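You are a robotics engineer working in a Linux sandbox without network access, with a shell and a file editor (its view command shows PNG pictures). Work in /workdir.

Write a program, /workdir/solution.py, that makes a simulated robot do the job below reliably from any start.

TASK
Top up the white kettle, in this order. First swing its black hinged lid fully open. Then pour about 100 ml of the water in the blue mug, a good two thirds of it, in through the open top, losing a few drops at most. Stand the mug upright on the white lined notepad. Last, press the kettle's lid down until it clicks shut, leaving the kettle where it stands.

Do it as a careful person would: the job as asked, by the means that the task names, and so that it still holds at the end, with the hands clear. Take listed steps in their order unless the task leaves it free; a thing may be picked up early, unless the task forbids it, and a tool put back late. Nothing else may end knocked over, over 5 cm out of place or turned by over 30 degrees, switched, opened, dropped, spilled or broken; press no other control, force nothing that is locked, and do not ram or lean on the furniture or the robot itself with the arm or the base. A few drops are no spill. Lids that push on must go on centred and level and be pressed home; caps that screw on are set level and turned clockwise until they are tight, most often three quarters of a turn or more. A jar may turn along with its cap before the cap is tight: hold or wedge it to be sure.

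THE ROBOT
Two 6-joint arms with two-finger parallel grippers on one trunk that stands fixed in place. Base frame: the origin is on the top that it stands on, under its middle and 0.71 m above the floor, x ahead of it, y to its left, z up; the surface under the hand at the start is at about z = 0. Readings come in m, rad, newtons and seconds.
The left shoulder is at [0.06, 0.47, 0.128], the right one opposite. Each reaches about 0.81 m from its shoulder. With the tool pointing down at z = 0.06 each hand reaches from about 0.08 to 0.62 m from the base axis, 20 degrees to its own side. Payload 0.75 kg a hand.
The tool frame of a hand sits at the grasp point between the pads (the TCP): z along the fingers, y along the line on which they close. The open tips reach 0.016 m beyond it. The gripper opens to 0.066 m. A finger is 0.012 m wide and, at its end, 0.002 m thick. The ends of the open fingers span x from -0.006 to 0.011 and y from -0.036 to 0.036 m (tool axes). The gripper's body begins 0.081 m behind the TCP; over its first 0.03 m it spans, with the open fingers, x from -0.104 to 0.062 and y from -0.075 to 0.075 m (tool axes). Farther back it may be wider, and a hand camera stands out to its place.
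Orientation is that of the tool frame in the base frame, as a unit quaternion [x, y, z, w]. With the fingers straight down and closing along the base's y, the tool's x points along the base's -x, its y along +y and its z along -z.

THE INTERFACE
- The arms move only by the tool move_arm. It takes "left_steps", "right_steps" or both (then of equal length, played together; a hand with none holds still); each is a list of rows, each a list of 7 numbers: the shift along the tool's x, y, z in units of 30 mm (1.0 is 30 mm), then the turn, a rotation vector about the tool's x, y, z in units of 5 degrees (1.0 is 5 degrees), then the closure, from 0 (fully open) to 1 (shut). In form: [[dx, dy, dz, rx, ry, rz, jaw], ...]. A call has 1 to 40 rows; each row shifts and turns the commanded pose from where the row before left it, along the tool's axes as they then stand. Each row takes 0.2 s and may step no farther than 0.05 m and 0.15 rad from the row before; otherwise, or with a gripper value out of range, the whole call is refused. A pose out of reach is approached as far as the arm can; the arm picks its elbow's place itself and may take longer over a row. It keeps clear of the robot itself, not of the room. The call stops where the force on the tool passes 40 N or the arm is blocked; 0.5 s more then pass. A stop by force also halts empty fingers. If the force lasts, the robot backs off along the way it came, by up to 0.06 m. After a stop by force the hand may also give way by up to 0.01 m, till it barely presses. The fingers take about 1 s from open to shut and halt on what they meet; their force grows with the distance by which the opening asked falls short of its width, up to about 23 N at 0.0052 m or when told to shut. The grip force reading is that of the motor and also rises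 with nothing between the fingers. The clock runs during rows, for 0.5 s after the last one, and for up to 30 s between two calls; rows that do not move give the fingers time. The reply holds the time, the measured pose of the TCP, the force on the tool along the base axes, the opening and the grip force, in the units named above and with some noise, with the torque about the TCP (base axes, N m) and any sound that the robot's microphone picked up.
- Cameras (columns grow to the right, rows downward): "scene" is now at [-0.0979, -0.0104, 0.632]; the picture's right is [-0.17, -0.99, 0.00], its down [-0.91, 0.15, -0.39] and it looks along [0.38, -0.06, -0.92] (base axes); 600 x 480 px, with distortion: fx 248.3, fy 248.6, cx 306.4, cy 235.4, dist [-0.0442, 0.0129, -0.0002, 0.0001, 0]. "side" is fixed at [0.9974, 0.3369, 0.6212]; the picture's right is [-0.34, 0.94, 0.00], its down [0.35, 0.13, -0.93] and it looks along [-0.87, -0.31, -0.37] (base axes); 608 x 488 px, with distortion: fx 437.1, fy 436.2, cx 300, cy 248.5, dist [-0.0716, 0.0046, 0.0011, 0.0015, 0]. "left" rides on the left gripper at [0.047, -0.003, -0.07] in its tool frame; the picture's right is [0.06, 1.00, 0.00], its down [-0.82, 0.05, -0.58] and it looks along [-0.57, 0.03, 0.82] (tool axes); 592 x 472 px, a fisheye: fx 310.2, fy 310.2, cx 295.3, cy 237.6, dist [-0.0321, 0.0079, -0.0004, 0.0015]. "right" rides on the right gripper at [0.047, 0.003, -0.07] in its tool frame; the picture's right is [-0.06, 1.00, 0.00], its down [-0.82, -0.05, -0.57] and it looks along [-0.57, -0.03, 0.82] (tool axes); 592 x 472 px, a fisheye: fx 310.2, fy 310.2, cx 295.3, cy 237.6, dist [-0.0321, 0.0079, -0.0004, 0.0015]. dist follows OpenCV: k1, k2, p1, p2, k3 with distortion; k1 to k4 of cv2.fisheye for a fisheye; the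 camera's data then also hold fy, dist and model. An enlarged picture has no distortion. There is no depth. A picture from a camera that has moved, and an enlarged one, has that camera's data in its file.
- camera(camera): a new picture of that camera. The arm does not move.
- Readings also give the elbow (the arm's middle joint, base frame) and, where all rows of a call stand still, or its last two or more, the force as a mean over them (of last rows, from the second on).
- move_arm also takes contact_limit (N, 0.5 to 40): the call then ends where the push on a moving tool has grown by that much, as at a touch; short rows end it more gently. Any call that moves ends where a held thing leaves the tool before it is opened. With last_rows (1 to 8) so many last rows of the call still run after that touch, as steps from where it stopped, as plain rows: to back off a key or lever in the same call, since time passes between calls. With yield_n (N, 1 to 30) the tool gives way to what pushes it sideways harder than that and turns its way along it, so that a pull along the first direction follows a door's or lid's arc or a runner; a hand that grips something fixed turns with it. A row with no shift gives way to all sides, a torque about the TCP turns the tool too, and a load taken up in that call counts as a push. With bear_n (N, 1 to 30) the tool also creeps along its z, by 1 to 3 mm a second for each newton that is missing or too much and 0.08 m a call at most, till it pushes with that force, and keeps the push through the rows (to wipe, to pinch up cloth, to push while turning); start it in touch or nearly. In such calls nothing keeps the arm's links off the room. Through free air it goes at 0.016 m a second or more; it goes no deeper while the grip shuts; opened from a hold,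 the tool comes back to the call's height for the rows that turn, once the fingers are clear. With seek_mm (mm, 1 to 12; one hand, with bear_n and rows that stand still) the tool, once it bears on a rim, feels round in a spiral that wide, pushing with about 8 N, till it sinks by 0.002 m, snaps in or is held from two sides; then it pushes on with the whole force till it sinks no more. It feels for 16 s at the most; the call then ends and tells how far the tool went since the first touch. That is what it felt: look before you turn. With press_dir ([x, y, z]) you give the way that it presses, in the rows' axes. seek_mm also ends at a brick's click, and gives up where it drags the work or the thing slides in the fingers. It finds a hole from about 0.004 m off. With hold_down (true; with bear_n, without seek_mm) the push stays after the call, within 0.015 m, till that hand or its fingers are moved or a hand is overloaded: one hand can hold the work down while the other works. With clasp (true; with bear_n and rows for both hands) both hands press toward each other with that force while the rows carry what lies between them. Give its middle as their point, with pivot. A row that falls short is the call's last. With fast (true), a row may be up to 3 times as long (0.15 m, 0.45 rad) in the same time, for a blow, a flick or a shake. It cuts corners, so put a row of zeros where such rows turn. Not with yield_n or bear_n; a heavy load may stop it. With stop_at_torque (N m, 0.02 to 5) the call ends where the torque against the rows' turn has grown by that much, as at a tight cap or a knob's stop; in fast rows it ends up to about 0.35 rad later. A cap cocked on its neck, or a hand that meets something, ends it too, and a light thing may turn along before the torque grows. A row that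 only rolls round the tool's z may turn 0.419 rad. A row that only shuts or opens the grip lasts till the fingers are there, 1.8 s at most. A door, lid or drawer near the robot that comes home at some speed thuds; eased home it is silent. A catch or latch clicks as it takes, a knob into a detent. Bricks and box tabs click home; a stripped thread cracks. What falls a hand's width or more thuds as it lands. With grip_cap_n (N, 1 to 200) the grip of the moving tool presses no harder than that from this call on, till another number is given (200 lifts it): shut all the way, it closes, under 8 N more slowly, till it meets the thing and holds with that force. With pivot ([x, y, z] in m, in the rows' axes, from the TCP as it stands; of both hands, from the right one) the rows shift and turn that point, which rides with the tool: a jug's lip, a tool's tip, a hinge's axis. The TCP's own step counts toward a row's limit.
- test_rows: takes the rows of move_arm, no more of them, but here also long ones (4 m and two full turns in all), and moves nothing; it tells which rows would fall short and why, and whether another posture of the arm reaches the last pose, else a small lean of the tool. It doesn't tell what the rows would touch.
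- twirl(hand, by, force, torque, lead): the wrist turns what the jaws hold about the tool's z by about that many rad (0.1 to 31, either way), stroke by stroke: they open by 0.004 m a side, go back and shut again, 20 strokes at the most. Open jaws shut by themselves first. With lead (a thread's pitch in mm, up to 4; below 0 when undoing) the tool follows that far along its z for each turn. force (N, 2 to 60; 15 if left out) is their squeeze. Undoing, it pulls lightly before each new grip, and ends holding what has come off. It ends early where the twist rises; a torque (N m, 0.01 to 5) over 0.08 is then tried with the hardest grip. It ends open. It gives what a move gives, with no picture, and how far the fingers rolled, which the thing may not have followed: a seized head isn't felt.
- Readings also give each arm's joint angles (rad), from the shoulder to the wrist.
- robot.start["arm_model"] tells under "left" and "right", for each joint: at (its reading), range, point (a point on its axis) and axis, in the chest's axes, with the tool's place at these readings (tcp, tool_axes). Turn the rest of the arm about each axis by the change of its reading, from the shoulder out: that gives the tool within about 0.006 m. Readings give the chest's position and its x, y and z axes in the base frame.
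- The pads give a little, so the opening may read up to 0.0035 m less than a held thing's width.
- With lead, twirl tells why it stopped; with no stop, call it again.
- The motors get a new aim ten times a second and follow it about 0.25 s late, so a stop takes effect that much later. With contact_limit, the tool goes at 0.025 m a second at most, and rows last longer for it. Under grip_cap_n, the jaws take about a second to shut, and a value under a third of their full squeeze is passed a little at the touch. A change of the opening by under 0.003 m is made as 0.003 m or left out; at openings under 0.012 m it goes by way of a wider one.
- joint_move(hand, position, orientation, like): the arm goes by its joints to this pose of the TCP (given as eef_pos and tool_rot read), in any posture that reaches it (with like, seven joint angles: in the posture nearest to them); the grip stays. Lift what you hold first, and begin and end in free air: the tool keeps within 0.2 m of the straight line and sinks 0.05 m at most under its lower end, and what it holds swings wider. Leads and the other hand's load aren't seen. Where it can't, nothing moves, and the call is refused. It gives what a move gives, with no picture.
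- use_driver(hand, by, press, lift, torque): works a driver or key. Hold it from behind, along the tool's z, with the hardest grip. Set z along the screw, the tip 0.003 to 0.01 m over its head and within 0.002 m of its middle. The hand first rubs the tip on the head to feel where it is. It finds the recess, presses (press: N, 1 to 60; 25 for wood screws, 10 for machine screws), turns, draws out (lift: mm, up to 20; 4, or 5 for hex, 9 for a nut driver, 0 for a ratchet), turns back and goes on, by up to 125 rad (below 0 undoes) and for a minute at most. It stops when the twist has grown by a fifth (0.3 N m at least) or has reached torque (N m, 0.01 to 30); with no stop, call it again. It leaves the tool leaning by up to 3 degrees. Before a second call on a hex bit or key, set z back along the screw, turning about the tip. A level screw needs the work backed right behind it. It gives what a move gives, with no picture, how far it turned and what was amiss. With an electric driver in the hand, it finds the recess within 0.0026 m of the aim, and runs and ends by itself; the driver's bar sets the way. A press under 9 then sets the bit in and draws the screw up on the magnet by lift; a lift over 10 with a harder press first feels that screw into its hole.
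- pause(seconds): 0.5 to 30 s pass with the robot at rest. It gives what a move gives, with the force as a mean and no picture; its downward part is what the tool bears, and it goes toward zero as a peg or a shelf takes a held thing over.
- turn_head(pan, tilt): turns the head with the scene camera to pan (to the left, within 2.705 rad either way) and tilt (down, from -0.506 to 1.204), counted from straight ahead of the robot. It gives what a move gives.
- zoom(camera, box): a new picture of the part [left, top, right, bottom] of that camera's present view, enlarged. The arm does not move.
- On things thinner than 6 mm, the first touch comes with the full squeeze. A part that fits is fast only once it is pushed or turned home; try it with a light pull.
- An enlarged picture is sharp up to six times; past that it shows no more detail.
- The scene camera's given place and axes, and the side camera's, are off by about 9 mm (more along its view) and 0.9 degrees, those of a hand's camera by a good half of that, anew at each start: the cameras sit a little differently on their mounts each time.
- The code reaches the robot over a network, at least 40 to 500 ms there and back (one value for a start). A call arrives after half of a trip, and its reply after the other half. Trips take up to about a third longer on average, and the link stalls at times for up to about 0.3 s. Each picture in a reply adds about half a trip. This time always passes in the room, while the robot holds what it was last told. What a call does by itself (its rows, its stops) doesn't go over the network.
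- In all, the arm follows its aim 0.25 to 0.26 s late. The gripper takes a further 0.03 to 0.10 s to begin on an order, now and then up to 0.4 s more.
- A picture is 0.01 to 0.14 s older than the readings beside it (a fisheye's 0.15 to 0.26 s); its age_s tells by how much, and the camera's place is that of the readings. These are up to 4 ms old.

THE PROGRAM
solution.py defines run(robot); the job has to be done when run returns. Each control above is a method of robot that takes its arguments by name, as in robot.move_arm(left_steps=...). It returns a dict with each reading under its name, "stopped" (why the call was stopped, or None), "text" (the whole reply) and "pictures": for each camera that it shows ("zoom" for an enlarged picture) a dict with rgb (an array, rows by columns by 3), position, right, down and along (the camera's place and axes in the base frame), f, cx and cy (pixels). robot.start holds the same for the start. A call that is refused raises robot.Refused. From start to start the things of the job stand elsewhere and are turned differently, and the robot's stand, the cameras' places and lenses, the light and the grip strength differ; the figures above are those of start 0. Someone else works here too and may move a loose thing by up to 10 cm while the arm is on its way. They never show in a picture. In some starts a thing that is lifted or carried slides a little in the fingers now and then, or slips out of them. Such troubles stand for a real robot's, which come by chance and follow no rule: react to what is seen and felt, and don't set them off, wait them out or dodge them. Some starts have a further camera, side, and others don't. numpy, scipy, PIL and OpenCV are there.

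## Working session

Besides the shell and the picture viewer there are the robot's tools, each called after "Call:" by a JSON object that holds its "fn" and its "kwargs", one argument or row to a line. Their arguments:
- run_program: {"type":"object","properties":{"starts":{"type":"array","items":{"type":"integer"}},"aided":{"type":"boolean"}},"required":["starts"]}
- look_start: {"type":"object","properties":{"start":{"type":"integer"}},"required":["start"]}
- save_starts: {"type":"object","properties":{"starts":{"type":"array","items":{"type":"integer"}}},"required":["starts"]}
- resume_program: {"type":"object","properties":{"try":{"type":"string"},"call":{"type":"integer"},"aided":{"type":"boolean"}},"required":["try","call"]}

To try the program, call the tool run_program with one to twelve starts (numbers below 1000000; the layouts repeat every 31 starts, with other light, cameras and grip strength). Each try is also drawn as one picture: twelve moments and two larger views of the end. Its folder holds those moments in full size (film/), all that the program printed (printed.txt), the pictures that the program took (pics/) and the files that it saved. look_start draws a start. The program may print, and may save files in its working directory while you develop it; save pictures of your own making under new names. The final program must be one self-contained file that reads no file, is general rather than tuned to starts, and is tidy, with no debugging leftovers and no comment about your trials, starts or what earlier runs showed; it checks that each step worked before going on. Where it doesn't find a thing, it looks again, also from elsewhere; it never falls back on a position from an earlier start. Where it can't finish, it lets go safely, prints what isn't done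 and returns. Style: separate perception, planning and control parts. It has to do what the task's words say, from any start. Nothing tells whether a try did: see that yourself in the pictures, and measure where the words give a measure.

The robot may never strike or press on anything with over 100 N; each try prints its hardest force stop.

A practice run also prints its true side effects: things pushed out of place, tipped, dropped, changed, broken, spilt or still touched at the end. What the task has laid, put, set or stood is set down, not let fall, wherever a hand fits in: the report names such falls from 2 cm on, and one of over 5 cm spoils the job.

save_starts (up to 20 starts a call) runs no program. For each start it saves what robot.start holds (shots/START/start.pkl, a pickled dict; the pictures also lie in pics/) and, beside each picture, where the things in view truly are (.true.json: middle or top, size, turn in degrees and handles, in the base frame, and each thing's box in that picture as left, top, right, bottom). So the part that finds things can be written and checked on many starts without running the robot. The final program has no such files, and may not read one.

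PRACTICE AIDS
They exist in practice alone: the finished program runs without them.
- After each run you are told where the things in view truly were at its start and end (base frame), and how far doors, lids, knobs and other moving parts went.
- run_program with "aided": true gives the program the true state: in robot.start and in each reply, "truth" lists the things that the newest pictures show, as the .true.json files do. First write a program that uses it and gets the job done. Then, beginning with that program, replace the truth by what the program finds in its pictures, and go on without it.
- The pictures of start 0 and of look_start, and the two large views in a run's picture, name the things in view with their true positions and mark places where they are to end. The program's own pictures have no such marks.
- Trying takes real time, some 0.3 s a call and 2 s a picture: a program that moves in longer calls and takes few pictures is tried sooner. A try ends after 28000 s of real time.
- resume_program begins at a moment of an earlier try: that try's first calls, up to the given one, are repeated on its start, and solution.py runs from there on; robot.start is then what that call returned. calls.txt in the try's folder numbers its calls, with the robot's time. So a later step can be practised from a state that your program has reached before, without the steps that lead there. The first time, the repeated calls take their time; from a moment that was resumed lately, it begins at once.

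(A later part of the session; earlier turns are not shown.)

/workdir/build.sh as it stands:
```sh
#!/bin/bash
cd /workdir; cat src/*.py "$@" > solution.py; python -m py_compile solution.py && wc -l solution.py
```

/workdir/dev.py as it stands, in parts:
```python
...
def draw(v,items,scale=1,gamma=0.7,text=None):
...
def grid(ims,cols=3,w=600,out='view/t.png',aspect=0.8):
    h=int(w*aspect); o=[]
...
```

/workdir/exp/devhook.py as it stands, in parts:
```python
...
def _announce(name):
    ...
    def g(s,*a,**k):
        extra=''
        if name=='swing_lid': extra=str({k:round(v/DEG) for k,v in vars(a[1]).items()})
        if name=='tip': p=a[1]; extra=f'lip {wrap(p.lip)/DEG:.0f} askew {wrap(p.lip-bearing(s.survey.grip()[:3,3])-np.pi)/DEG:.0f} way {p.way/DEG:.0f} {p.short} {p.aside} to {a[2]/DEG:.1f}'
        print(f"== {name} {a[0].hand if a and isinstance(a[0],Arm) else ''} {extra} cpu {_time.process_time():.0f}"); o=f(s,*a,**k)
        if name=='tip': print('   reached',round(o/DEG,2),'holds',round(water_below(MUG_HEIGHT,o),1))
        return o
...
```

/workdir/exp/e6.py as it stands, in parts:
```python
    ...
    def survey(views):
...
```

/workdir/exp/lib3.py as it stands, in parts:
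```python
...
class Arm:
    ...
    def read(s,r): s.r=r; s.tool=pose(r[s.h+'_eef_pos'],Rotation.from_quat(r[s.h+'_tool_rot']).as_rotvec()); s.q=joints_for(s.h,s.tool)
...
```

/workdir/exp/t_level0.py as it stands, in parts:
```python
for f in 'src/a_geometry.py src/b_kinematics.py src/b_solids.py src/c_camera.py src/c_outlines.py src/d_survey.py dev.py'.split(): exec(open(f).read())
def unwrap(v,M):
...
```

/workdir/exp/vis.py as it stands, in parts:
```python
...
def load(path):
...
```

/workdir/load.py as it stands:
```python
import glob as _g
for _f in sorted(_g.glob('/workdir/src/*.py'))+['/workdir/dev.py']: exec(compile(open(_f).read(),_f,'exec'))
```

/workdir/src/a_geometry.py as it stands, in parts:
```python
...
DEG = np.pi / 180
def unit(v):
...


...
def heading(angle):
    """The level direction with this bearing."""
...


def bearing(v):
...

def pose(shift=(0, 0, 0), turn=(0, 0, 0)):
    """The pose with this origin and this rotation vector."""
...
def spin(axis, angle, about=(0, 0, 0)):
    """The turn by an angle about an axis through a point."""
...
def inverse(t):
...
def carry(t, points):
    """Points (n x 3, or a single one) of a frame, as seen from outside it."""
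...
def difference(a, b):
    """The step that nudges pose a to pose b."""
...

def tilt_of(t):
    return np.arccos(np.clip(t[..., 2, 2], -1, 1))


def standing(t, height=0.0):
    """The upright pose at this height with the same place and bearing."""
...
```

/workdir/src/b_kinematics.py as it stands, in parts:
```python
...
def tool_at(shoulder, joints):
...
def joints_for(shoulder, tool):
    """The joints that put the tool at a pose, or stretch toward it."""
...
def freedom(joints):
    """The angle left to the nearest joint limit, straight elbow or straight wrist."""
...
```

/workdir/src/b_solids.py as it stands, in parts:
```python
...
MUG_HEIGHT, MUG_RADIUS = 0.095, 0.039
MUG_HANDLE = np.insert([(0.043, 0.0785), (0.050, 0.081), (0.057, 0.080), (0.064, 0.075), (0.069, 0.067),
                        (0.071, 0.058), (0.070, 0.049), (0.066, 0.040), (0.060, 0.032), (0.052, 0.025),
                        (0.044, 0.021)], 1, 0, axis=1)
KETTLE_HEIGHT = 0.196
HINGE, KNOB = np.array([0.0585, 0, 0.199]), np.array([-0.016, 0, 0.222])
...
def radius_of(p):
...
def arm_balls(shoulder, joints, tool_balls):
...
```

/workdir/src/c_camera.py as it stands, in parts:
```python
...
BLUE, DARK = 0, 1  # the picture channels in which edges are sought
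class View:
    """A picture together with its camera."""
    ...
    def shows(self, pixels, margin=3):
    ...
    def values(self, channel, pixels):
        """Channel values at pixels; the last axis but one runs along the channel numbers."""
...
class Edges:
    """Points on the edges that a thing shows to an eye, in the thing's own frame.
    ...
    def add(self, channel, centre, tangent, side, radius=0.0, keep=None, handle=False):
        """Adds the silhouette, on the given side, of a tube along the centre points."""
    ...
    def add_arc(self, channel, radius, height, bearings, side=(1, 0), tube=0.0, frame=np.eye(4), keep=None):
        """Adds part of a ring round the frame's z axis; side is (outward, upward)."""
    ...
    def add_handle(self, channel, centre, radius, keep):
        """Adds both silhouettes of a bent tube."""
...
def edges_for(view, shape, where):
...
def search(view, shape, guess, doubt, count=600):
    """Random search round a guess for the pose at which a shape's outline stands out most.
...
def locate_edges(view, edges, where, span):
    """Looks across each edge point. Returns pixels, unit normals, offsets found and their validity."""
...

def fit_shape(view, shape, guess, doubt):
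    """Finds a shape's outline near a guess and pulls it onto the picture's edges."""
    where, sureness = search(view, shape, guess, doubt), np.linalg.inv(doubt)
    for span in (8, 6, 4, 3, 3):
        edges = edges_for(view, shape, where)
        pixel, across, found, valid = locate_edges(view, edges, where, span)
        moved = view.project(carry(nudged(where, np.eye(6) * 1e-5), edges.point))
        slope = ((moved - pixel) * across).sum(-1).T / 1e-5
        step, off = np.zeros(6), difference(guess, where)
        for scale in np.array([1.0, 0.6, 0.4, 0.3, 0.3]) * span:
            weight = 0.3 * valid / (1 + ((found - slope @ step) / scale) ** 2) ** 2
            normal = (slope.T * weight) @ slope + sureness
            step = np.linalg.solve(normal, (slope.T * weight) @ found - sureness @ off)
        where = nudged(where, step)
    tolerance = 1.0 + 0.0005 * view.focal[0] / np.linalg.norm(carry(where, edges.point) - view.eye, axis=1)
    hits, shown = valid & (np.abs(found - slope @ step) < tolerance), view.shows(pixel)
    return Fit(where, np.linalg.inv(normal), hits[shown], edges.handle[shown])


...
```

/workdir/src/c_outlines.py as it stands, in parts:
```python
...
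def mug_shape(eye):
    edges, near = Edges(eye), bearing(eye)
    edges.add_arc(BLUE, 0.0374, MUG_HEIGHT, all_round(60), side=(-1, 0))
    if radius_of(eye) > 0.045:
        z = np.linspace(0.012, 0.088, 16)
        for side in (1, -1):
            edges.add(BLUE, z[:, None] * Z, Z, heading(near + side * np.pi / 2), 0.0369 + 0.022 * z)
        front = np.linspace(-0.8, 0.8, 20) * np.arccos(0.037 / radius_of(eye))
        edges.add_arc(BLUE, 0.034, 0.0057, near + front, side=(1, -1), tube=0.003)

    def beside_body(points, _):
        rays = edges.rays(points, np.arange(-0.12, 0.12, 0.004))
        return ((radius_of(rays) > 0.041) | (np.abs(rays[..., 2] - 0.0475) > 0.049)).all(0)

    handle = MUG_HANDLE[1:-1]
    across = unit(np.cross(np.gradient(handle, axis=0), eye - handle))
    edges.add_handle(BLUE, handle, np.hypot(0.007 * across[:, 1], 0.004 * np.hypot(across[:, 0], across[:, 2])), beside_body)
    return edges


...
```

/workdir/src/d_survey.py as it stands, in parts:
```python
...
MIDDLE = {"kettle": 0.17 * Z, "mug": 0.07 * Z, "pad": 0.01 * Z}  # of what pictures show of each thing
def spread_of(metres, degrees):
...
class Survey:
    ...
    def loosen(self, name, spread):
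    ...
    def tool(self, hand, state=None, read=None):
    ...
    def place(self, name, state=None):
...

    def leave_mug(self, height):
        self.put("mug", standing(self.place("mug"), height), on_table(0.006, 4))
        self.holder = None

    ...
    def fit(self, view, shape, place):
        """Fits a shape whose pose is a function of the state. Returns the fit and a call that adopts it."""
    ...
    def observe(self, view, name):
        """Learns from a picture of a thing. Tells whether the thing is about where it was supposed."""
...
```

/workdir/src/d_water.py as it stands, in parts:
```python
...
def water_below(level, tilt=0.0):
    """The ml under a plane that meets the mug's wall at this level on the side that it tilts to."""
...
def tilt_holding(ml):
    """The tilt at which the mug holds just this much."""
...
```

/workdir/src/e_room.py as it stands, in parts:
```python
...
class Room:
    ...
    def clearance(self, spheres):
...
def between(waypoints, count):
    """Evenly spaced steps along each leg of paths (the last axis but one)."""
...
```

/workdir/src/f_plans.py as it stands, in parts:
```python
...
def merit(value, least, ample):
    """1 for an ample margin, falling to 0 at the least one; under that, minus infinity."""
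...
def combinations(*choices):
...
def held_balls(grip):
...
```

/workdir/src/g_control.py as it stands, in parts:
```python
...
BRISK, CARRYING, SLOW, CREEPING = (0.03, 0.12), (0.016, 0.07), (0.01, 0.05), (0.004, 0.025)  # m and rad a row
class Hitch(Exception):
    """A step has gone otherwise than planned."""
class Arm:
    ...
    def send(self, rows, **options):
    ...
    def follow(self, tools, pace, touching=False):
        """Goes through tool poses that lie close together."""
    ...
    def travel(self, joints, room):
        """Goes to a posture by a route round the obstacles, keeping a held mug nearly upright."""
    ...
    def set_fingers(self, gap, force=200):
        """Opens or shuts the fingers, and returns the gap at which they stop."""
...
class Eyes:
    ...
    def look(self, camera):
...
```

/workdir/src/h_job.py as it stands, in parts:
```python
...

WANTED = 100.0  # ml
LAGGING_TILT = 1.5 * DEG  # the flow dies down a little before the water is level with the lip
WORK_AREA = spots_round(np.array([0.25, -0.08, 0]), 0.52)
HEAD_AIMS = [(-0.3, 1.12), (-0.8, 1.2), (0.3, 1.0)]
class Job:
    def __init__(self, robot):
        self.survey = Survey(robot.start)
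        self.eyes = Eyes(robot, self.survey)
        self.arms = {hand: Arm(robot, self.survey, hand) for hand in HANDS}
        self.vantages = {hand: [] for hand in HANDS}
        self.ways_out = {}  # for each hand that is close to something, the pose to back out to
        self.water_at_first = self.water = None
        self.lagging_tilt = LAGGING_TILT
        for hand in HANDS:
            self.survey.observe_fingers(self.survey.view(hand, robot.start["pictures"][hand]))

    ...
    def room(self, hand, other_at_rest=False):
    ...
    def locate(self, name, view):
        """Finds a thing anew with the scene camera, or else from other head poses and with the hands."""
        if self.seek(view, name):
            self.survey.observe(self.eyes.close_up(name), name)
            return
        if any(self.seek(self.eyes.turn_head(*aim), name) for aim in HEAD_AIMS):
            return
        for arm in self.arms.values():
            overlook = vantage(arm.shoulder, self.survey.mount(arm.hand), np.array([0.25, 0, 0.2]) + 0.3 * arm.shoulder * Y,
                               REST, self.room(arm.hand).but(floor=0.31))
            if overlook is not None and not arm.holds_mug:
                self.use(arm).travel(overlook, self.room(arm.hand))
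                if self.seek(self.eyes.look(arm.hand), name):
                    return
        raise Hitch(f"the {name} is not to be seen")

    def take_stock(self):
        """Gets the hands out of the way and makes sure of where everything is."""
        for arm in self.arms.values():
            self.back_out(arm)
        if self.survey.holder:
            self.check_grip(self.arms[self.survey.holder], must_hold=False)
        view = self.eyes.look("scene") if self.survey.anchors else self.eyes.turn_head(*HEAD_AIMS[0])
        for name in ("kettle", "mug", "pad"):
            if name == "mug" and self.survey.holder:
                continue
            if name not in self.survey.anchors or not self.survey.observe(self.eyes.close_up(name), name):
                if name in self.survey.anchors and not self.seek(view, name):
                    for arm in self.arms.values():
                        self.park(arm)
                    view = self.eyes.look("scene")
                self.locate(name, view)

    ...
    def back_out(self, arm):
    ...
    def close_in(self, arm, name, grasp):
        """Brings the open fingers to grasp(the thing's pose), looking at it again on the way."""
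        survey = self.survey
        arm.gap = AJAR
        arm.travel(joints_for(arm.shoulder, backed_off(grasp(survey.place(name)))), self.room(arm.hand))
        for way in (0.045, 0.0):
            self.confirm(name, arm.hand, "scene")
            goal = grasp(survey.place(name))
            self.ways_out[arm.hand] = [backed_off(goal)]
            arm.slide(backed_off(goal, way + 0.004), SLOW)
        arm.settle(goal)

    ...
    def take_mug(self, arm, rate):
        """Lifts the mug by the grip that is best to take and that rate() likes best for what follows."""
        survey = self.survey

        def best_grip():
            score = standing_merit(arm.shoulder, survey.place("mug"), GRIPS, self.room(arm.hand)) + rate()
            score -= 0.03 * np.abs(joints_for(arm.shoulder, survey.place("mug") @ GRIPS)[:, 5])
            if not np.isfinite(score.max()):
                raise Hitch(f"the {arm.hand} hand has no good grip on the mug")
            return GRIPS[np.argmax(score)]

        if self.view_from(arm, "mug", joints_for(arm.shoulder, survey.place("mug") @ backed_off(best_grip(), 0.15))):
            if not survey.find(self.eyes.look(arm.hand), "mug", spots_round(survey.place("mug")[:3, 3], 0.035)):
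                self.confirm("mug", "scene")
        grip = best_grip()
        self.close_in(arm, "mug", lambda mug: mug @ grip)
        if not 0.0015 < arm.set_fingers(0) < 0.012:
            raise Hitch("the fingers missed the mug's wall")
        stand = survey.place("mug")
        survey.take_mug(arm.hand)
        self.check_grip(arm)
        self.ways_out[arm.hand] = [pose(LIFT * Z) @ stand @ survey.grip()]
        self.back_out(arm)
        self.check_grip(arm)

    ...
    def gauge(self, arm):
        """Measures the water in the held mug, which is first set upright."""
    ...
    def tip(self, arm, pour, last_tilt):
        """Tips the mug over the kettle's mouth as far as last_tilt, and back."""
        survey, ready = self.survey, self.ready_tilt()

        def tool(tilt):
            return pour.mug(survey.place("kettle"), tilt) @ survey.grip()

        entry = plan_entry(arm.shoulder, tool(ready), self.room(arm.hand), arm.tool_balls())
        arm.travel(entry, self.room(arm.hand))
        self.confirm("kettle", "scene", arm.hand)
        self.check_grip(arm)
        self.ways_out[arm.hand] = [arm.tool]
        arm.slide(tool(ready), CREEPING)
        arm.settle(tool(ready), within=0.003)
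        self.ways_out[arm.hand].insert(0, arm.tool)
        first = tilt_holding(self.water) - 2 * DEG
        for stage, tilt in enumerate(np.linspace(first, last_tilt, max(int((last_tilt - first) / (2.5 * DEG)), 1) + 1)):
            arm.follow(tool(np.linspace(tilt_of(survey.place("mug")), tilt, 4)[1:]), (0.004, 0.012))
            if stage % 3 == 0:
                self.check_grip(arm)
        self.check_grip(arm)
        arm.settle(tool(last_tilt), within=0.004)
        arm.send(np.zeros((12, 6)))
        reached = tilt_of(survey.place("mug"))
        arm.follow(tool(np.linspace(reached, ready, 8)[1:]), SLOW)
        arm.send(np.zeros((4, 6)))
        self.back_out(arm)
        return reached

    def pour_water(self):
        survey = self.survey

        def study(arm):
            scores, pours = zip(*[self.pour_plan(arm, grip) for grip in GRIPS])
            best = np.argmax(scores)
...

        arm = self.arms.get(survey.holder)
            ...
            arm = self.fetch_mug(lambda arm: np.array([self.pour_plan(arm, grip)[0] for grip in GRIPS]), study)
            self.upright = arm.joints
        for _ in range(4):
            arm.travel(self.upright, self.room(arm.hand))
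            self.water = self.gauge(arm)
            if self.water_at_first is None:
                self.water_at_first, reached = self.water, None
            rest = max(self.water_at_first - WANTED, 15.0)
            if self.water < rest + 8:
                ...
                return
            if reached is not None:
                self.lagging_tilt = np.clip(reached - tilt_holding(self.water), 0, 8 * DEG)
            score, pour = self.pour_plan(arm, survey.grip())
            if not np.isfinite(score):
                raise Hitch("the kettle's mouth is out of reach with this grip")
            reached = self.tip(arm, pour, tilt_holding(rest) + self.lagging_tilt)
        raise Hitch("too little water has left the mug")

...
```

View /workdir/view/t.png

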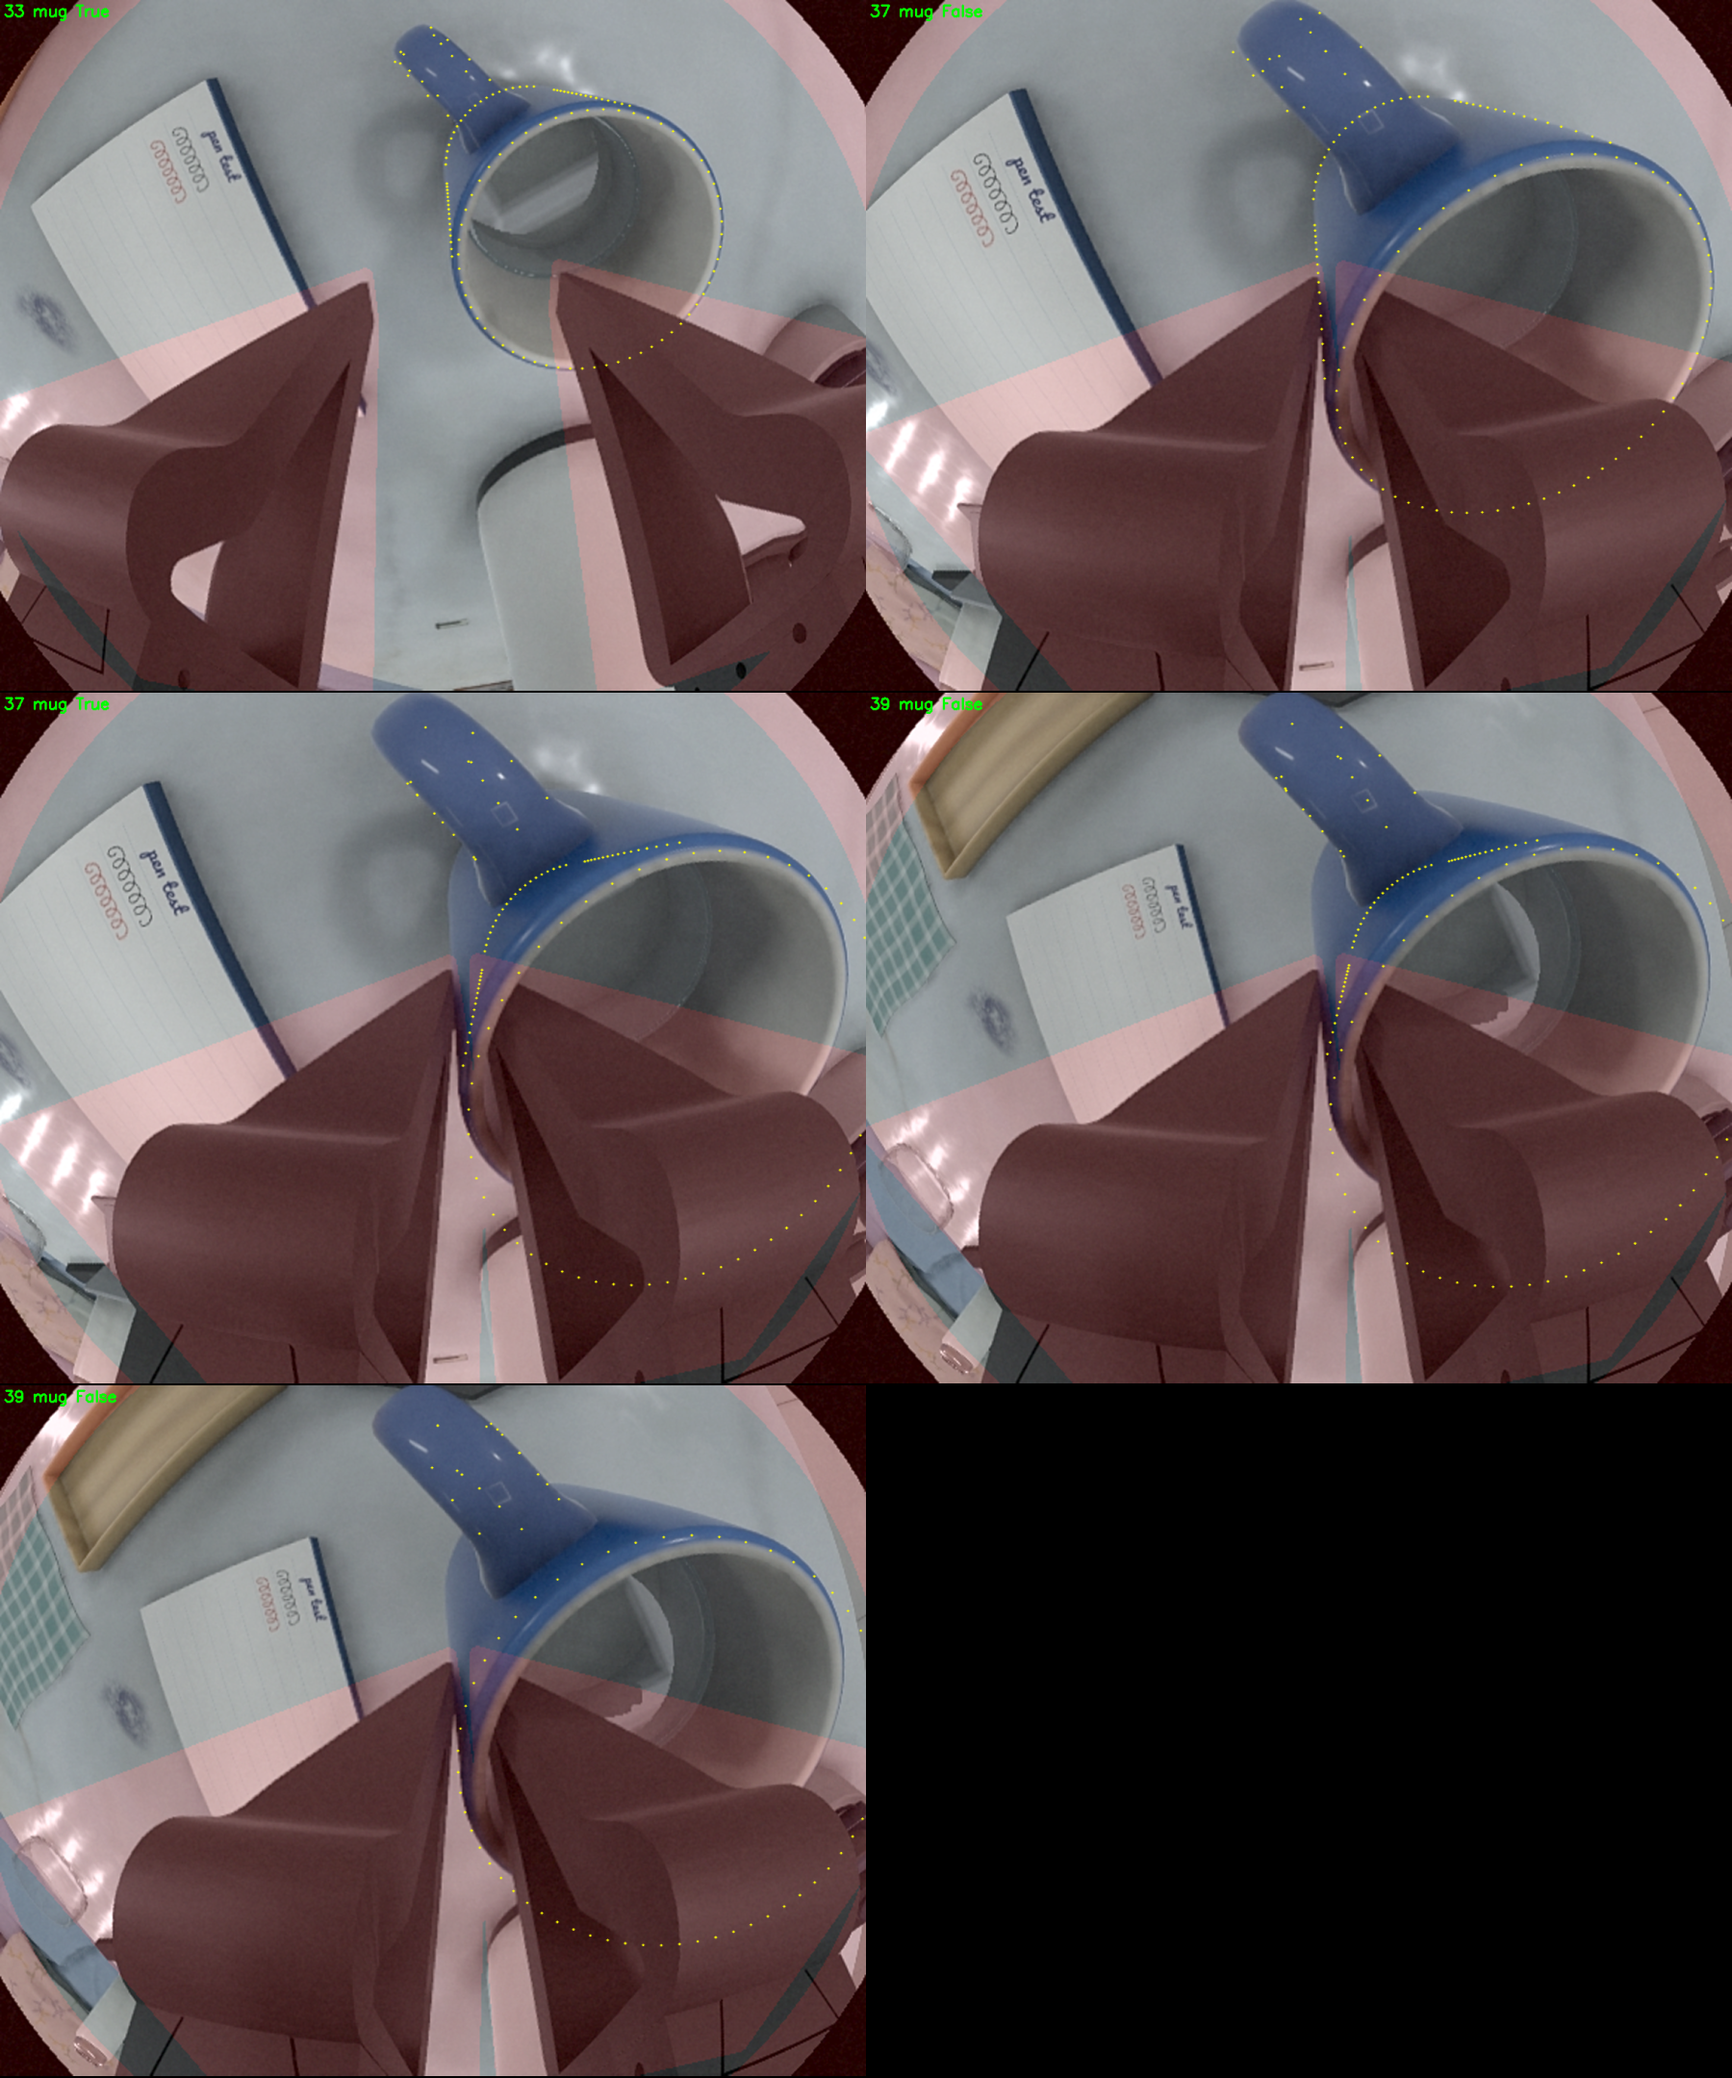

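```bash
cd /workdir; python - <<'EOF'
import re
def sub(path,old,new):
    s=open(path).read(); assert s.count(old)==1,(path,old,s.count(old)); open(path,'w').write(s.replace(old,new))
sub('src/c_outlines.py','''    def beside_body(points, _):
        rays = edges.rays(points, np.arange(-0.12, 0.12, 0.004))
        return ((radius_of(rays) > 0.041) | (np.abs(rays[..., 2] - 0.0475) > 0.049)).all(0)

    handle = MUG_HANDLE[1:-1]
    across = unit(np.cross(np.gradient(handle, axis=0), eye - handle))
    edges.add_handle(BLUE, handle, np.hypot(0.007 * across[:, 1], 0.004 * np.hypot(across[:, 0], across[:, 2])), beside_body)
    return edges
''','''    def beside_all(points, normals):
        rays = edges.rays(points, np.arange(-0.12, 0.12, 0.004))
        return beside_handle(points, normals) & ((radius_of(rays) > 0.041) | (np.abs(rays[..., 2] - 0.0475) > 0.049)).all(0)

    tangent = np.gradient(handle, axis=0)[2:-2]
    across = unit(np.cross(tangent, (eye - handle[2:-2]) * squeeze)) / squeeze * HANDLE_SECTION[0]
    for side in (across, -across):
        edges.add(BLUE, handle[2:-2] + side, tangent, side, keep=beside_all, handle=True)
    return edges
''')
sub('src/c_outlines.py','''    edges, near = Edges(eye), bearing(eye)
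    edges.add_arc(BLUE, 0.0374''','''    edges, near = Edges(eye), bearing(eye)
    handle, squeeze = between(MUG_HANDLE, 2), np.array([1, HANDLE_SECTION[0] / HANDLE_SECTION[1], 1])

    def beside_handle(points, normals):
        beside = points + 0.001 * normals
        misses = np.cross((handle[:, None] - beside) * squeeze, unit((eye - beside) * squeeze))
        return np.linalg.norm(misses, axis=-1).min(0) > HANDLE_SECTION[0]

    edges.add_arc(BLUE, 0.0374''')
sub('src/c_outlines.py','heading(near + side * np.pi / 2), 0.0369 + 0.022 * z)','heading(near + side * np.pi / 2), 0.0369 + 0.022 * z, beside_handle)')
sub('src/c_outlines.py','side=(1, -1), tube=0.003)','side=(1, -1), tube=0.003, keep=beside_handle)')
sub('src/b_solids.py','KETTLE_HEIGHT = 0.196','HANDLE_SECTION = [0.004, 0.008]  # half its thickness and half its width\nKETTLE_HEIGHT = 0.196')
# between() moves to the geometry
s=open('src/e_room.py').read(); m=re.search(r'def between.*?\n\n\n',s,re.S); open('src/e_room.py','w').write(s.replace(m.group(0),''))
sub('src/a_geometry.py','def tilt_of(t):',m.group(0)+'def tilt_of(t):')
sub('src/c_camera.py','''def fit_shape(view, shape, guess, doubt):
    """Finds a shape's outline near a guess and pulls it onto the picture's edges."""
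    where, sureness = search(view, shape, guess, doubt), np.linalg.inv(doubt)
    for span''','''def fit_shape(view, shape, guess, doubt):
    """Finds a shape's outline near a guess."""
    fits = [pull_in(view, shape, where, guess, doubt) for where in (guess, search(view, shape, guess, doubt))]
    return max(fits, key=lambda fit: fit.count * fit.share)


def pull_in(view, shape, where, guess, doubt):
    """Pulls a shape's outline from a pose onto the picture's edges."""
    sureness = np.linalg.inv(doubt)
    for span''')
EOF
cat > exp/t_handle.py <<'EOF'
exec(open('load.py').read())
from scipy.optimize import minimize
items=[]
for f in sorted(glob.glob('runs/*/log.pkl')):
    if int(f[5:8])<14: continue
    seen=set()
    for e in pickle.load(open(f,'rb')):
        if e['name']=='mug' and e['cam']!='scene' and e['n'] not in seen and (f[5:8]!='014' or e['n']<38):
            seen.add(e['n'])
            v=View(e['pic']); v.pose=e['pose']; v.hidden=np.unpackbits(e['hidden'])[:v.hidden.size].reshape(v.hidden.shape).astype(np.float32)
            items.append([v,e['fit']])
ims=[]
for v,P in items:
    f=fit_shape(v,mug_shape,P,np.diag(spread_of(0.002,[1,1,5])**2)); print(f.count,round(f.share,2),f.handle_share)
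    ims.append(draw(v,[(mug_shape,f.pose)],2))
grid(ims[:4],2,800)
EOF
OMP_NUM_THREADS=1 python exp/t_handle.py
```

```text
111 0.86 0.5882352941176471
100 0.86 0.6086956521739131
100 0.89 0.5217391304347826
64 0.93 0.6666666666666666
```

View /workdir/view/t.png

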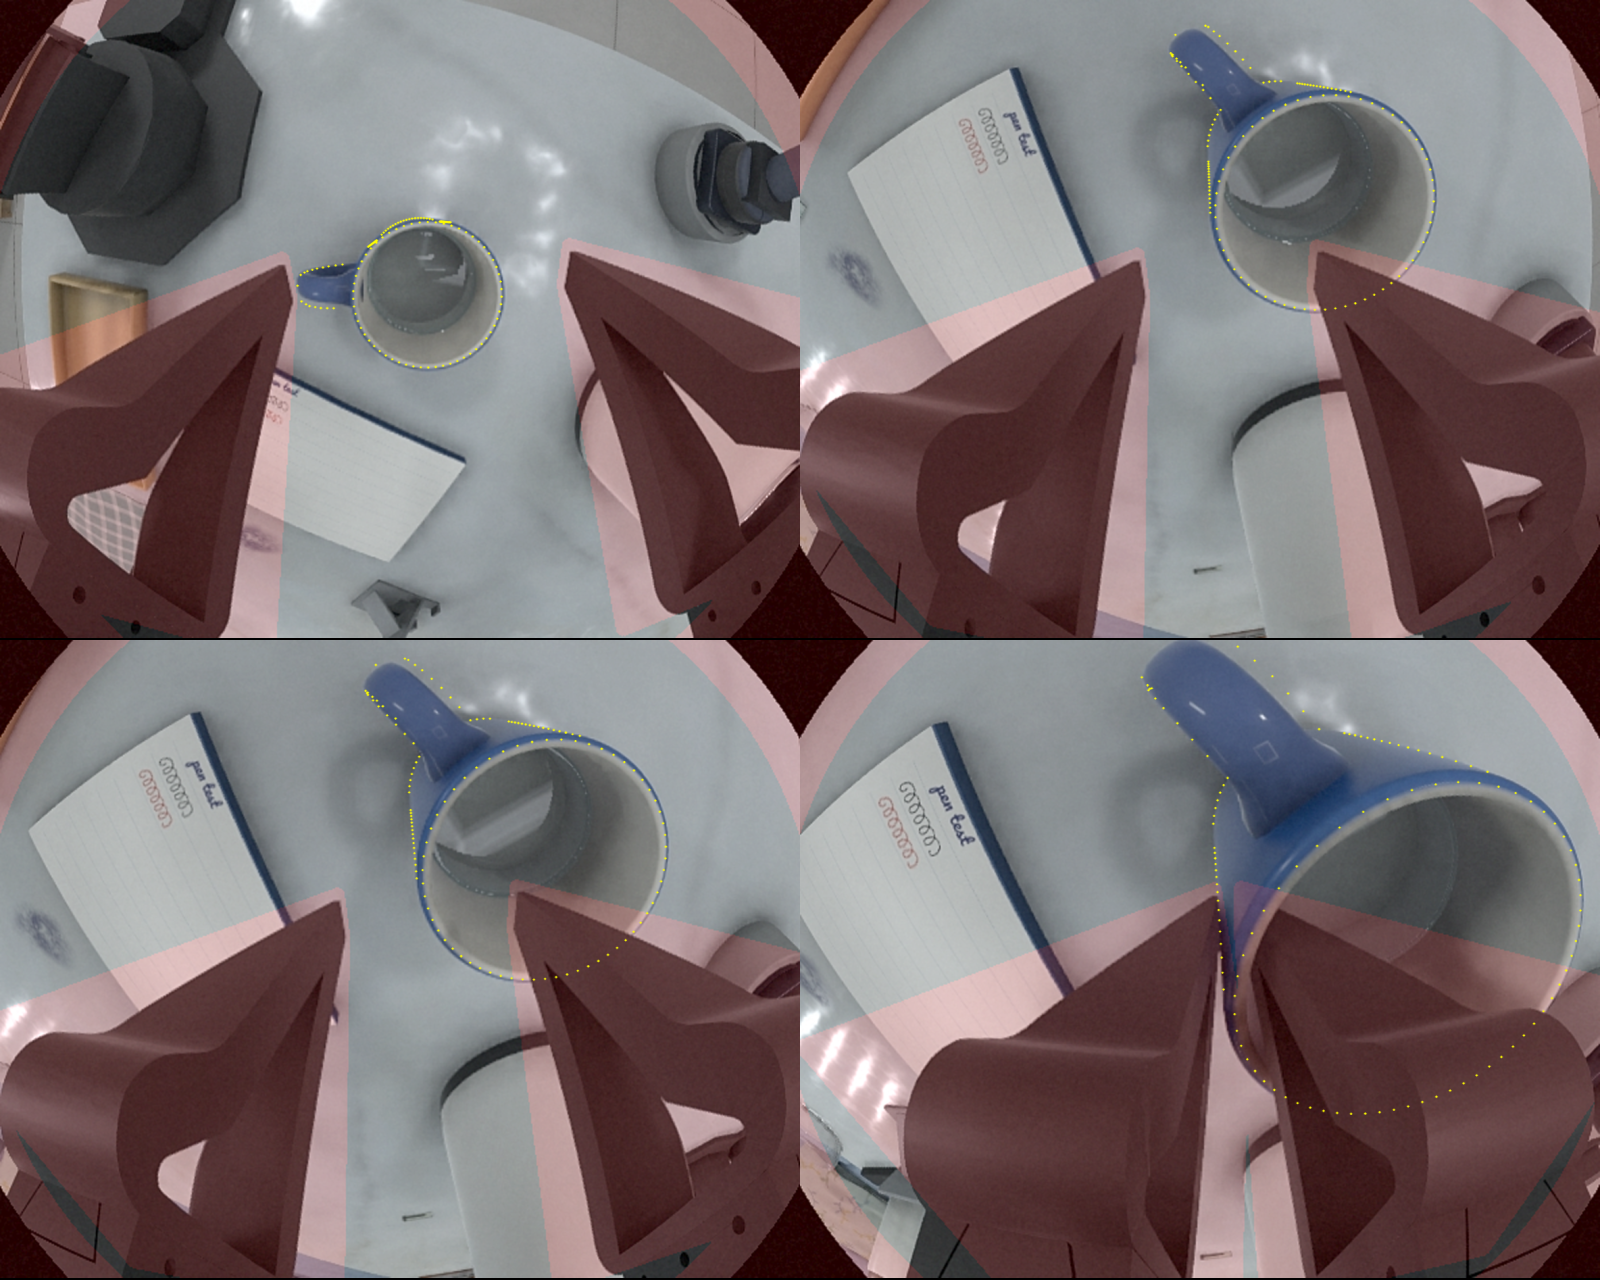

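```bash
cd /workdir; cat >> exp/t_handle.py <<'EOF'
H0=MUG_HANDLE.copy()
def setp(p):
    global MUG_HANDLE
    HANDLE_SECTION[:]=[p[0],p[1]]; MUG_HANDLE=H0.copy(); MUG_HANDLE[:,0]=0.04+(H0[:,0]-0.04)*p[2]; MUG_HANDLE[:,2]=0.05+(H0[:,2]-0.05)*p[3]+p[4]
def cost(p):
    setp(p); c=0
    for it in items:
        v,P=it; f=pull_in(v,mug_shape,P,P,np.diag(spread_of(0.002,[1,1,5])**2))
        e=edges_for(v,mug_shape,f.pose); pix,ac,found,valid=locate_edges(v,e,f.pose,8); m=e.handle&v.shows(pix)
        c+=np.mean(np.where(valid[m],np.minimum(np.abs(found[m]),4),4))
    return c/len(items)
p=np.array([0.004,0.0066,1,1,0]); st=np.array([0.0005,0.0004,0.03,0.03,0.001]); b=cost(p)
for it in range(6):
    for i in range(5):
        for s in (1,-1):
            q=p.copy(); q[i]+=s*st[i]; c=cost(q)
            if c<b: b,p=c,q
    print(b,p); st*=0.8
setp(p); ims=[]
for v,P in items:
    f=fit_shape(v,mug_shape,P,np.diag(spread_of(0.002,[1,1,5])**2)); print(f.count,round(f.share,2),f.handle_share)
EOF
OMP_NUM_THREADS=1 python exp/t_handle.py
```

```text
111 0.86 0.5882352941176471
100 0.86 0.6086956521739131
100 0.89 0.5217391304347826
64 0.93 0.6666666666666666
0.6314636216806474 [0.004  0.0066 0.97   1.03   0.001 ]
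0.6205266212321172 [0.0044 0.0066 0.97   1.03   0.001 ]
0.5964250888979228 [0.0044 0.0066 0.9508 1.03   0.001 ]
0.5964250888979228 [0.0044 0.0066 0.9508 1.03   0.001 ]
0.5964250888979228 [0.0044 0.0066 0.9508 1.03   0.001 ]
0.5964250888979228 [0.0044 0.0066 0.9508 1.03   0.001 ]
118 0.91 0.9411764705882353
110 0.94 0.9565217391304348
110 0.98 0.9523809523809523
72 1.0 1.0
```

```bash
cd /workdir; cat > ed.py <<'EOF'
import re
def sub(path,old,new):
    s=open(path).read(); assert s.count(old)==1,(path,old,s.count(old)); open(path,'w').write(s.replace(old,new))
def swap(path,name,new):
    """replace def name (top-level or method) by new text"""
    s=open(path).read(); m=re.search(r'^( *)(def|class) '+name+r'\b.*?\n(?=\n*(?:\Z|(?!\1 )[^\n]))',s,re.S|re.M); assert m,(path,name)
    open(path,'w').write(s[:m.start()]+new.strip('\n')+'\n'+s[m.end():])
EOF
python - <<'EOF'
from ed import *
sub('src/b_solids.py','''[(0.043, 0.0785), (0.050, 0.081), (0.057, 0.080), (0.064, 0.075), (0.069, 0.067),
                        (0.071, 0.058), (0.070, 0.049), (0.066, 0.040), (0.060, 0.032), (0.052, 0.025),
                        (0.044, 0.021)]''','''[(0.043, 0.080), (0.0495, 0.0827), (0.056, 0.0817), (0.063, 0.0765), (0.0677, 0.0683),
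                        (0.0696, 0.059), (0.0687, 0.050), (0.065, 0.0408), (0.059, 0.0326), (0.0515, 0.0255),
                        (0.044, 0.0214)]''')
sub('src/b_solids.py','[0.004, 0.008]','[0.0044, 0.0066]')
sub('src/d_survey.py','''    def leave_mug(''','''    def allow_slip(self):
        """The pinched wall may have slid along the fingers, round the mug's axis, or swung between the pads."""
        grip = self.grip()
        slips = [pose(0.004 * grip[:3, 2]), spin(Z, 4 * DEG), spin(grip[:3, 1], 4 * DEG, carry(grip, 0.005 * Z))]
        steps = difference(pose(MIDDLE["mug"]), np.array(slips) @ pose(MIDDLE["mug"]))
        self.doubt[self.slots["mug"], self.slots["mug"]] += steps.T @ steps
        self.loosen("mug", spread_of(0.0002, 0.2))

    def leave_mug(''')
swap('src/h_job.py','check_grip','''
    def check_grip(self, arm):
        """Sees how the mug sits in the fingers now, and returns the picture."""
        if self.survey.gap[arm.hand] < EMPTY:
            self.survey.leave_mug(0.0)
            raise Hitch("the mug has left the fingers")
        view = self.eyes.look(arm.hand)
        for _ in range(3):
            self.survey.allow_slip()
            if self.survey.observe(view, "mug"):
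                return view
        raise Hitch("the mug is not to be made out in the fingers")
''')
sub('src/h_job.py','''        for arm in self.arms.values():
            self.back_out(arm)
        if self.survey.holder:
            self.check_grip(self.arms[self.survey.holder], must_hold=False)
''','''        for arm in self.arms.values():
            if arm.holds_mug and self.survey.gap[arm.hand] < EMPTY:
                self.survey.leave_mug(0.0)
            self.back_out(arm)
''')
sub('src/h_job.py','if not 0.0015 < arm.set_fingers(0) < 0.012:','if not EMPTY < arm.set_fingers(0) < 0.012:')
sub('src/h_job.py','WANTED = 100.0  # ml\n','WANTED = 100.0  # ml\nEMPTY = 0.0015  # fingers that shut closer than this hold nothing\n')
sub('src/h_job.py','''        self.lagging_tilt = LAGGING_TILT
''','''        self.tipped_to = None
''')
sub('src/h_job.py','''        survey = self.survey
        for turn in (0, 25, -50):
            mug = survey.place("mug")
''','''        survey = self.survey
        arm.travel(plan_upright(arm.shoulder, arm.joints, survey.grip(), self.room(arm.hand)), self.room(arm.hand))
        for turn in (0, 25, -50):
            mug = survey.place("mug")
''')
sub('src/h_job.py','''        reached = tilt_of(survey.place("mug"))
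        arm.follow(tool(np.linspace(reached, ready, 8)[1:]), SLOW)
        arm.send(np.zeros((4, 6)))
        self.back_out(arm)
        return reached
''','''        self.tipped_to = tilt_of(survey.place("mug"))
        arm.follow(tool(np.linspace(self.tipped_to, ready, 8)[1:]), SLOW)
        arm.send(np.zeros((4, 6)))
        self.back_out(arm)
''')
sub('src/h_job.py','''            self.upright = arm.joints
        for _ in range(4):
            arm.travel(self.upright, self.room(arm.hand))
            self.water = self.gauge(arm)
            if self.water_at_first is None:
                self.water_at_first, reached = self.water, None
''','''        for _ in range(4):
            self.water = self.gauge(arm)
            self.water_at_first = self.water_at_first or self.water
''')
sub('src/h_job.py','''            if reached is not None:
                self.lagging_tilt = np.clip(reached - tilt_holding(self.water), 0, 8 * DEG)
''','''            lag = LAGGING_TILT if self.tipped_to is None else np.clip(self.tipped_to - tilt_holding(self.water), 0, 8 * DEG)
''')
sub('src/h_job.py','reached = self.tip(arm, pour, tilt_holding(rest) + self.lagging_tilt)','self.tip(arm, pour, tilt_holding(rest) + lag)')
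s=open('src/f_plans.py').read().rstrip('\n')+'''


def plan_upright(shoulder, posture, grip, room):
    """Joints near a posture at which the held mug is upright in free air."""
    mug = tool_at(shoulder, posture) @ inverse(grip)
    line = np.linspace(-0.18, 0.18, 9)
    choices = combinations(line, line, [-0.06, -0.03, 0, 0.03], np.arange(-60, 61, 30) * DEG).T
    joints = joints_for(shoulder, pose(choices[:, :3]) @ standing(mug, mug[2, 3]) @ spin(Z, choices[:, 3]) @ grip)
    score = merit(freedom(joints), 0.0, 0.1) - np.linalg.norm((joints - posture) * [1, 1, 1, 0.4, 0.4, 0.3], axis=1)
    best = joints[np.argsort(-score)[:600]]
    return best[np.argmax(np.minimum(room.clearance(arm_balls(shoulder, best, held_balls(grip))), 0.025))]


'''
open('src/f_plans.py','w').write(s)
sub('exp/devhook.py',"print('   reached',round(o/DEG,2),'holds',round(water_below(MUG_HEIGHT,o),1))","print('   reached',round(s.tipped_to/DEG,2),'holds',round(water_below(MUG_HEIGHT,s.tipped_to),1))")
EOF
./build.sh exp/devhook.py
```

```text
1758 solution.py
```

Call:
{"fn": "run_program", "kwargs": {
  "starts": [0],
  "aided": true
}}

```text
start 0: the program ran to its end; ended at 300 s after 143 calls; force stops 0; side effects: spilled 11 ml or g; something was spilt; picture: runs/015_start0/film.png
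truly, at the start (base frame, m): kettle lid middle [0.209, 0.013, 0.199], turned to -0.0 degrees (shut 0.0, open 82.0); mug middle [0.137, -0.245, 0.048], turned -81.0 degrees; kettle middle [0.206, 0.041, 0.098], turned 97.0 degrees; scribble pad middle [0.319, -0.271, 0.005], turned 72.0 degrees; wooden pen tray middle [0.285, -0.5, 0.012], turned 0.0 degrees; frosted gel pen middle [0.3, 0.431, 0.004], turned -97.0 degrees; grey twin-tip pen middle [0.337, 0.506, 0.004], turned -100.0 degrees; black sign pen middle [0.357, 0.489, 0.005], turned -99.0 degrees; broad pen nib middle [0.276, 0.516, 0.004], turned to 0.0 degrees (shut 0.0, open 2.0); long double marker cap middle [0.302, 0.533, 0.006], turned 81.0 degrees; peach gel pen middle [0.346, 0.515, 0.005], turned -99.0 degrees; thick black marker middle [0.332, 0.553, 0.008], turned -97.0 degrees; white gel pen middle [0.286, 0.406, 0.004], turned -90.0 degrees; grey twin marker middle [0.324, 0.376, 0.011], turned -88.0 degrees; black double marker middle [0.367, 0.522, 0.005], turned -99.0 degrees; white gel pen cap middle [0.34, 0.406, 0.004], turned -90.0 degrees
truly, at the end (base frame, m): kettle lid middle [0.209, 0.013, 0.199], turned to -0.0 degrees (shut 0.0, open 82.0); mug middle [0.331, -0.28, 0.058], turned -61.0 degrees; kettle middle [0.206, 0.041, 0.098], turned 98.0 degrees; scribble pad middle [0.319, -0.271, 0.005], turned 73.0 degrees; wooden pen tray middle [0.285, -0.5, 0.012], turned 0.0 degrees; frosted gel pen middle [0.3, 0.431, 0.004], turned -97.0 degrees; black sign pen middle [0.357, 0.489, 0.005], turned -99.0 degrees; grey twin-tip pen middle [0.337, 0.506, 0.004], turned -100.0 degrees; long double marker cap middle [0.302, 0.533, 0.006], turned 81.0 degrees; peach gel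 pen middle [0.346, 0.515, 0.005], turned -99.0 degrees; white gel pen middle [0.286, 0.406, 0.004], turned -90.0 degrees; grey twin marker middle [0.324, 0.376, 0.011], turned -88.0 degrees; thick black marker middle [0.332, 0.553, 0.008], turned -97.0 degrees; white gel pen cap middle [0.34, 0.406, 0.004], turned -90.0 degrees; black double marker middle [0.367, 0.522, 0.005], turned -99.0 degrees; short grey twin marker cap middle [0.26, 0.374, 0.011], turned 92.0 degrees
truly, parts that move: kettle lid turns from 0 (shut) to 82 (open) degrees: -0 at the start, -0 to 82 on the way, -0 at the end; broad pen nib turns from 0 (shut) to 2 (open) degrees: 0 at the start, 0 to 0 on the way, 0 at the end; kettle switch turns from 0 (shut) to 14 (open) degrees: -0 at the start, -0 to -0 on the way, 0 at the end; right table drawer slides from 0 (shut) to 280 (open) mm: 0 at the start, 0 to 0 on the way, 0 at the end
    109 mv r 0.01  [-1.  -3.3  3.6  0.4 -0.1  0. ]
  110 t232 right mug ok 1.00 n72 h1.0 err [-0.1 -3.9 -1.2] tilt 0.5/1 grip r36.7 z78.1 lean1.1
    water_seen 35.72867468807667
poured about 100 of 136 ml
== stand_mug   cpu 33
  111 t232 scene pad ok 1.00 n38 hNone err [ 1.3  2.3 -0. ] tilt 0.0/0
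== set_down right  cpu 33
    112 mv r 0.016  [ 1.8  1.6 -1.3 -0.4  0.5  0.1]
  113 t238 right mug ok 0.99 n70 h1.0 err [-1.  -4.7 -0.6] tilt 0.4/0 grip r36.7 z78.0 lean1.2
  114 t238 scene pad ok 1.00 n71 hNone err [1.7 1.7 0. ] tilt 0.0/0
    115 mv r 0.01  [-0.  -0.7  6.2  0.4 -0.7 -0.1]
    116 mv r 0.004  [ 1.2  0.4 -0.2  0.4 -0.3  0.3]
    117 mv r 0.004 T [-0.5  0.2 -0.1 -0.2 -0.1 -0.2]
    118 mv r 0.004 T [-0.6 -0.5  0.2 -0.2  0.  -0. ]
    119 mv r 0.004 T [-0.  -0.3  2.4 -0.1 -0.1 -0. ]
    120 mv r 0.004 T [ 0.8 -0.1  5.1  0.  -0.2 -0. ]
    fingers right (0.04,) 0.04
    122 mv r 0.01  [-1.5 -0.7 -4.7 -0.7  1.1 -0. ]
  123 t255 right mug ok 0.95 n113 h1.0 err [-0.2 -5.8 -0.5] tilt 0.0/0
  124 t255 right pad ok 1.00 n30 hNone err [-1.1 -1.   0. ] tilt 0.0/0
== shut_lid   cpu 34
    125 mv r 0.03  [-0.8  1.   1.6  0.2 -0.3 -0.5]
    126 mv l 0.03  [ 0.2  0.1  3.5 -0.1 -0.3  0.1]
  127 t266 left kettle ok 0.80 n114 h0.89 err [-6.7 -5.9  0. ] tilt 0.0/0 yaw 0.1 lid 81.8 at [0.206, 0.041] 98.0
    128 mv l 0.03  [ 0.9  0.1 -0.1 -0.  -0.3  0. ]
  129 t269 left kettle ok 0.85 n55 hNone err [-6.8 -5.8  0. ] tilt 0.0/0 yaw 0.1 lid 81.8 at [0.206, 0.041] 98.0
    130 mv l 0.01  [-1.9  0.2 -1.6 -0.2  0.  -0.1]
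  131 t271 left kettle ok 0.84 n53 hNone err [-6.8 -5.8  0. ] tilt 0.0/0 yaw 0.1 lid 81.8 at [0.206, 0.041] 98.0
    132 mv l 0.01  [ 0.2 -0.  -0.5  0.6  0.  -0.2]
    133 mv l 0.01  [ 0.6 -0.2 -0.4 -0.1  0.2  0.4]
    fingers left (0,) 0.0232
== swing_lid left {'turn': 330, 'shut_lean': 20, 'open_lean': 20} cpu 36
    135 mv l 0.006 T [ 1.2 -0.   3.2 -0.7 -0.3  0.2]
    136 mv l 0.004 T [ 1.1 -0.4  3.7 -0.7 -0.4  0.1]
     ! 137 heard: click
    137 mv l 0.004 T [ 1.3 -1.2  3.6 -0.6 -0.4  0.1]
    fingers left (0.04,) 0.0403
    139 mv l 0.01  [ 0.4 -1.5 -4.1  0.5  0.3 -0.2]
  140 t293 left kettle ok 0.89 n56 h0.84 err [-5.8 -7.7  0. ] tilt 0.0/0 yaw 0.0 lid -0.0 at [0.206, 0.041] 98.0
    141 mv l 0.03  [-0.6 -0.8  2.5 -0.3 -0.4  0.1]
  142 t295 left kettle ok 0.86 n74 h0.56 err [-6.4 -7.5  0. ] tilt 0.0/0 yaw 0.2 lid -0.0 at [0.206, 0.041] 98.0
    lid_angle_seen 0.0
    143 mv l 0.03  [-0.1  1.4  5.1 -0.1 -0.3 -0. ]
Done.
clock 300.1 cpu 36.528465731
```

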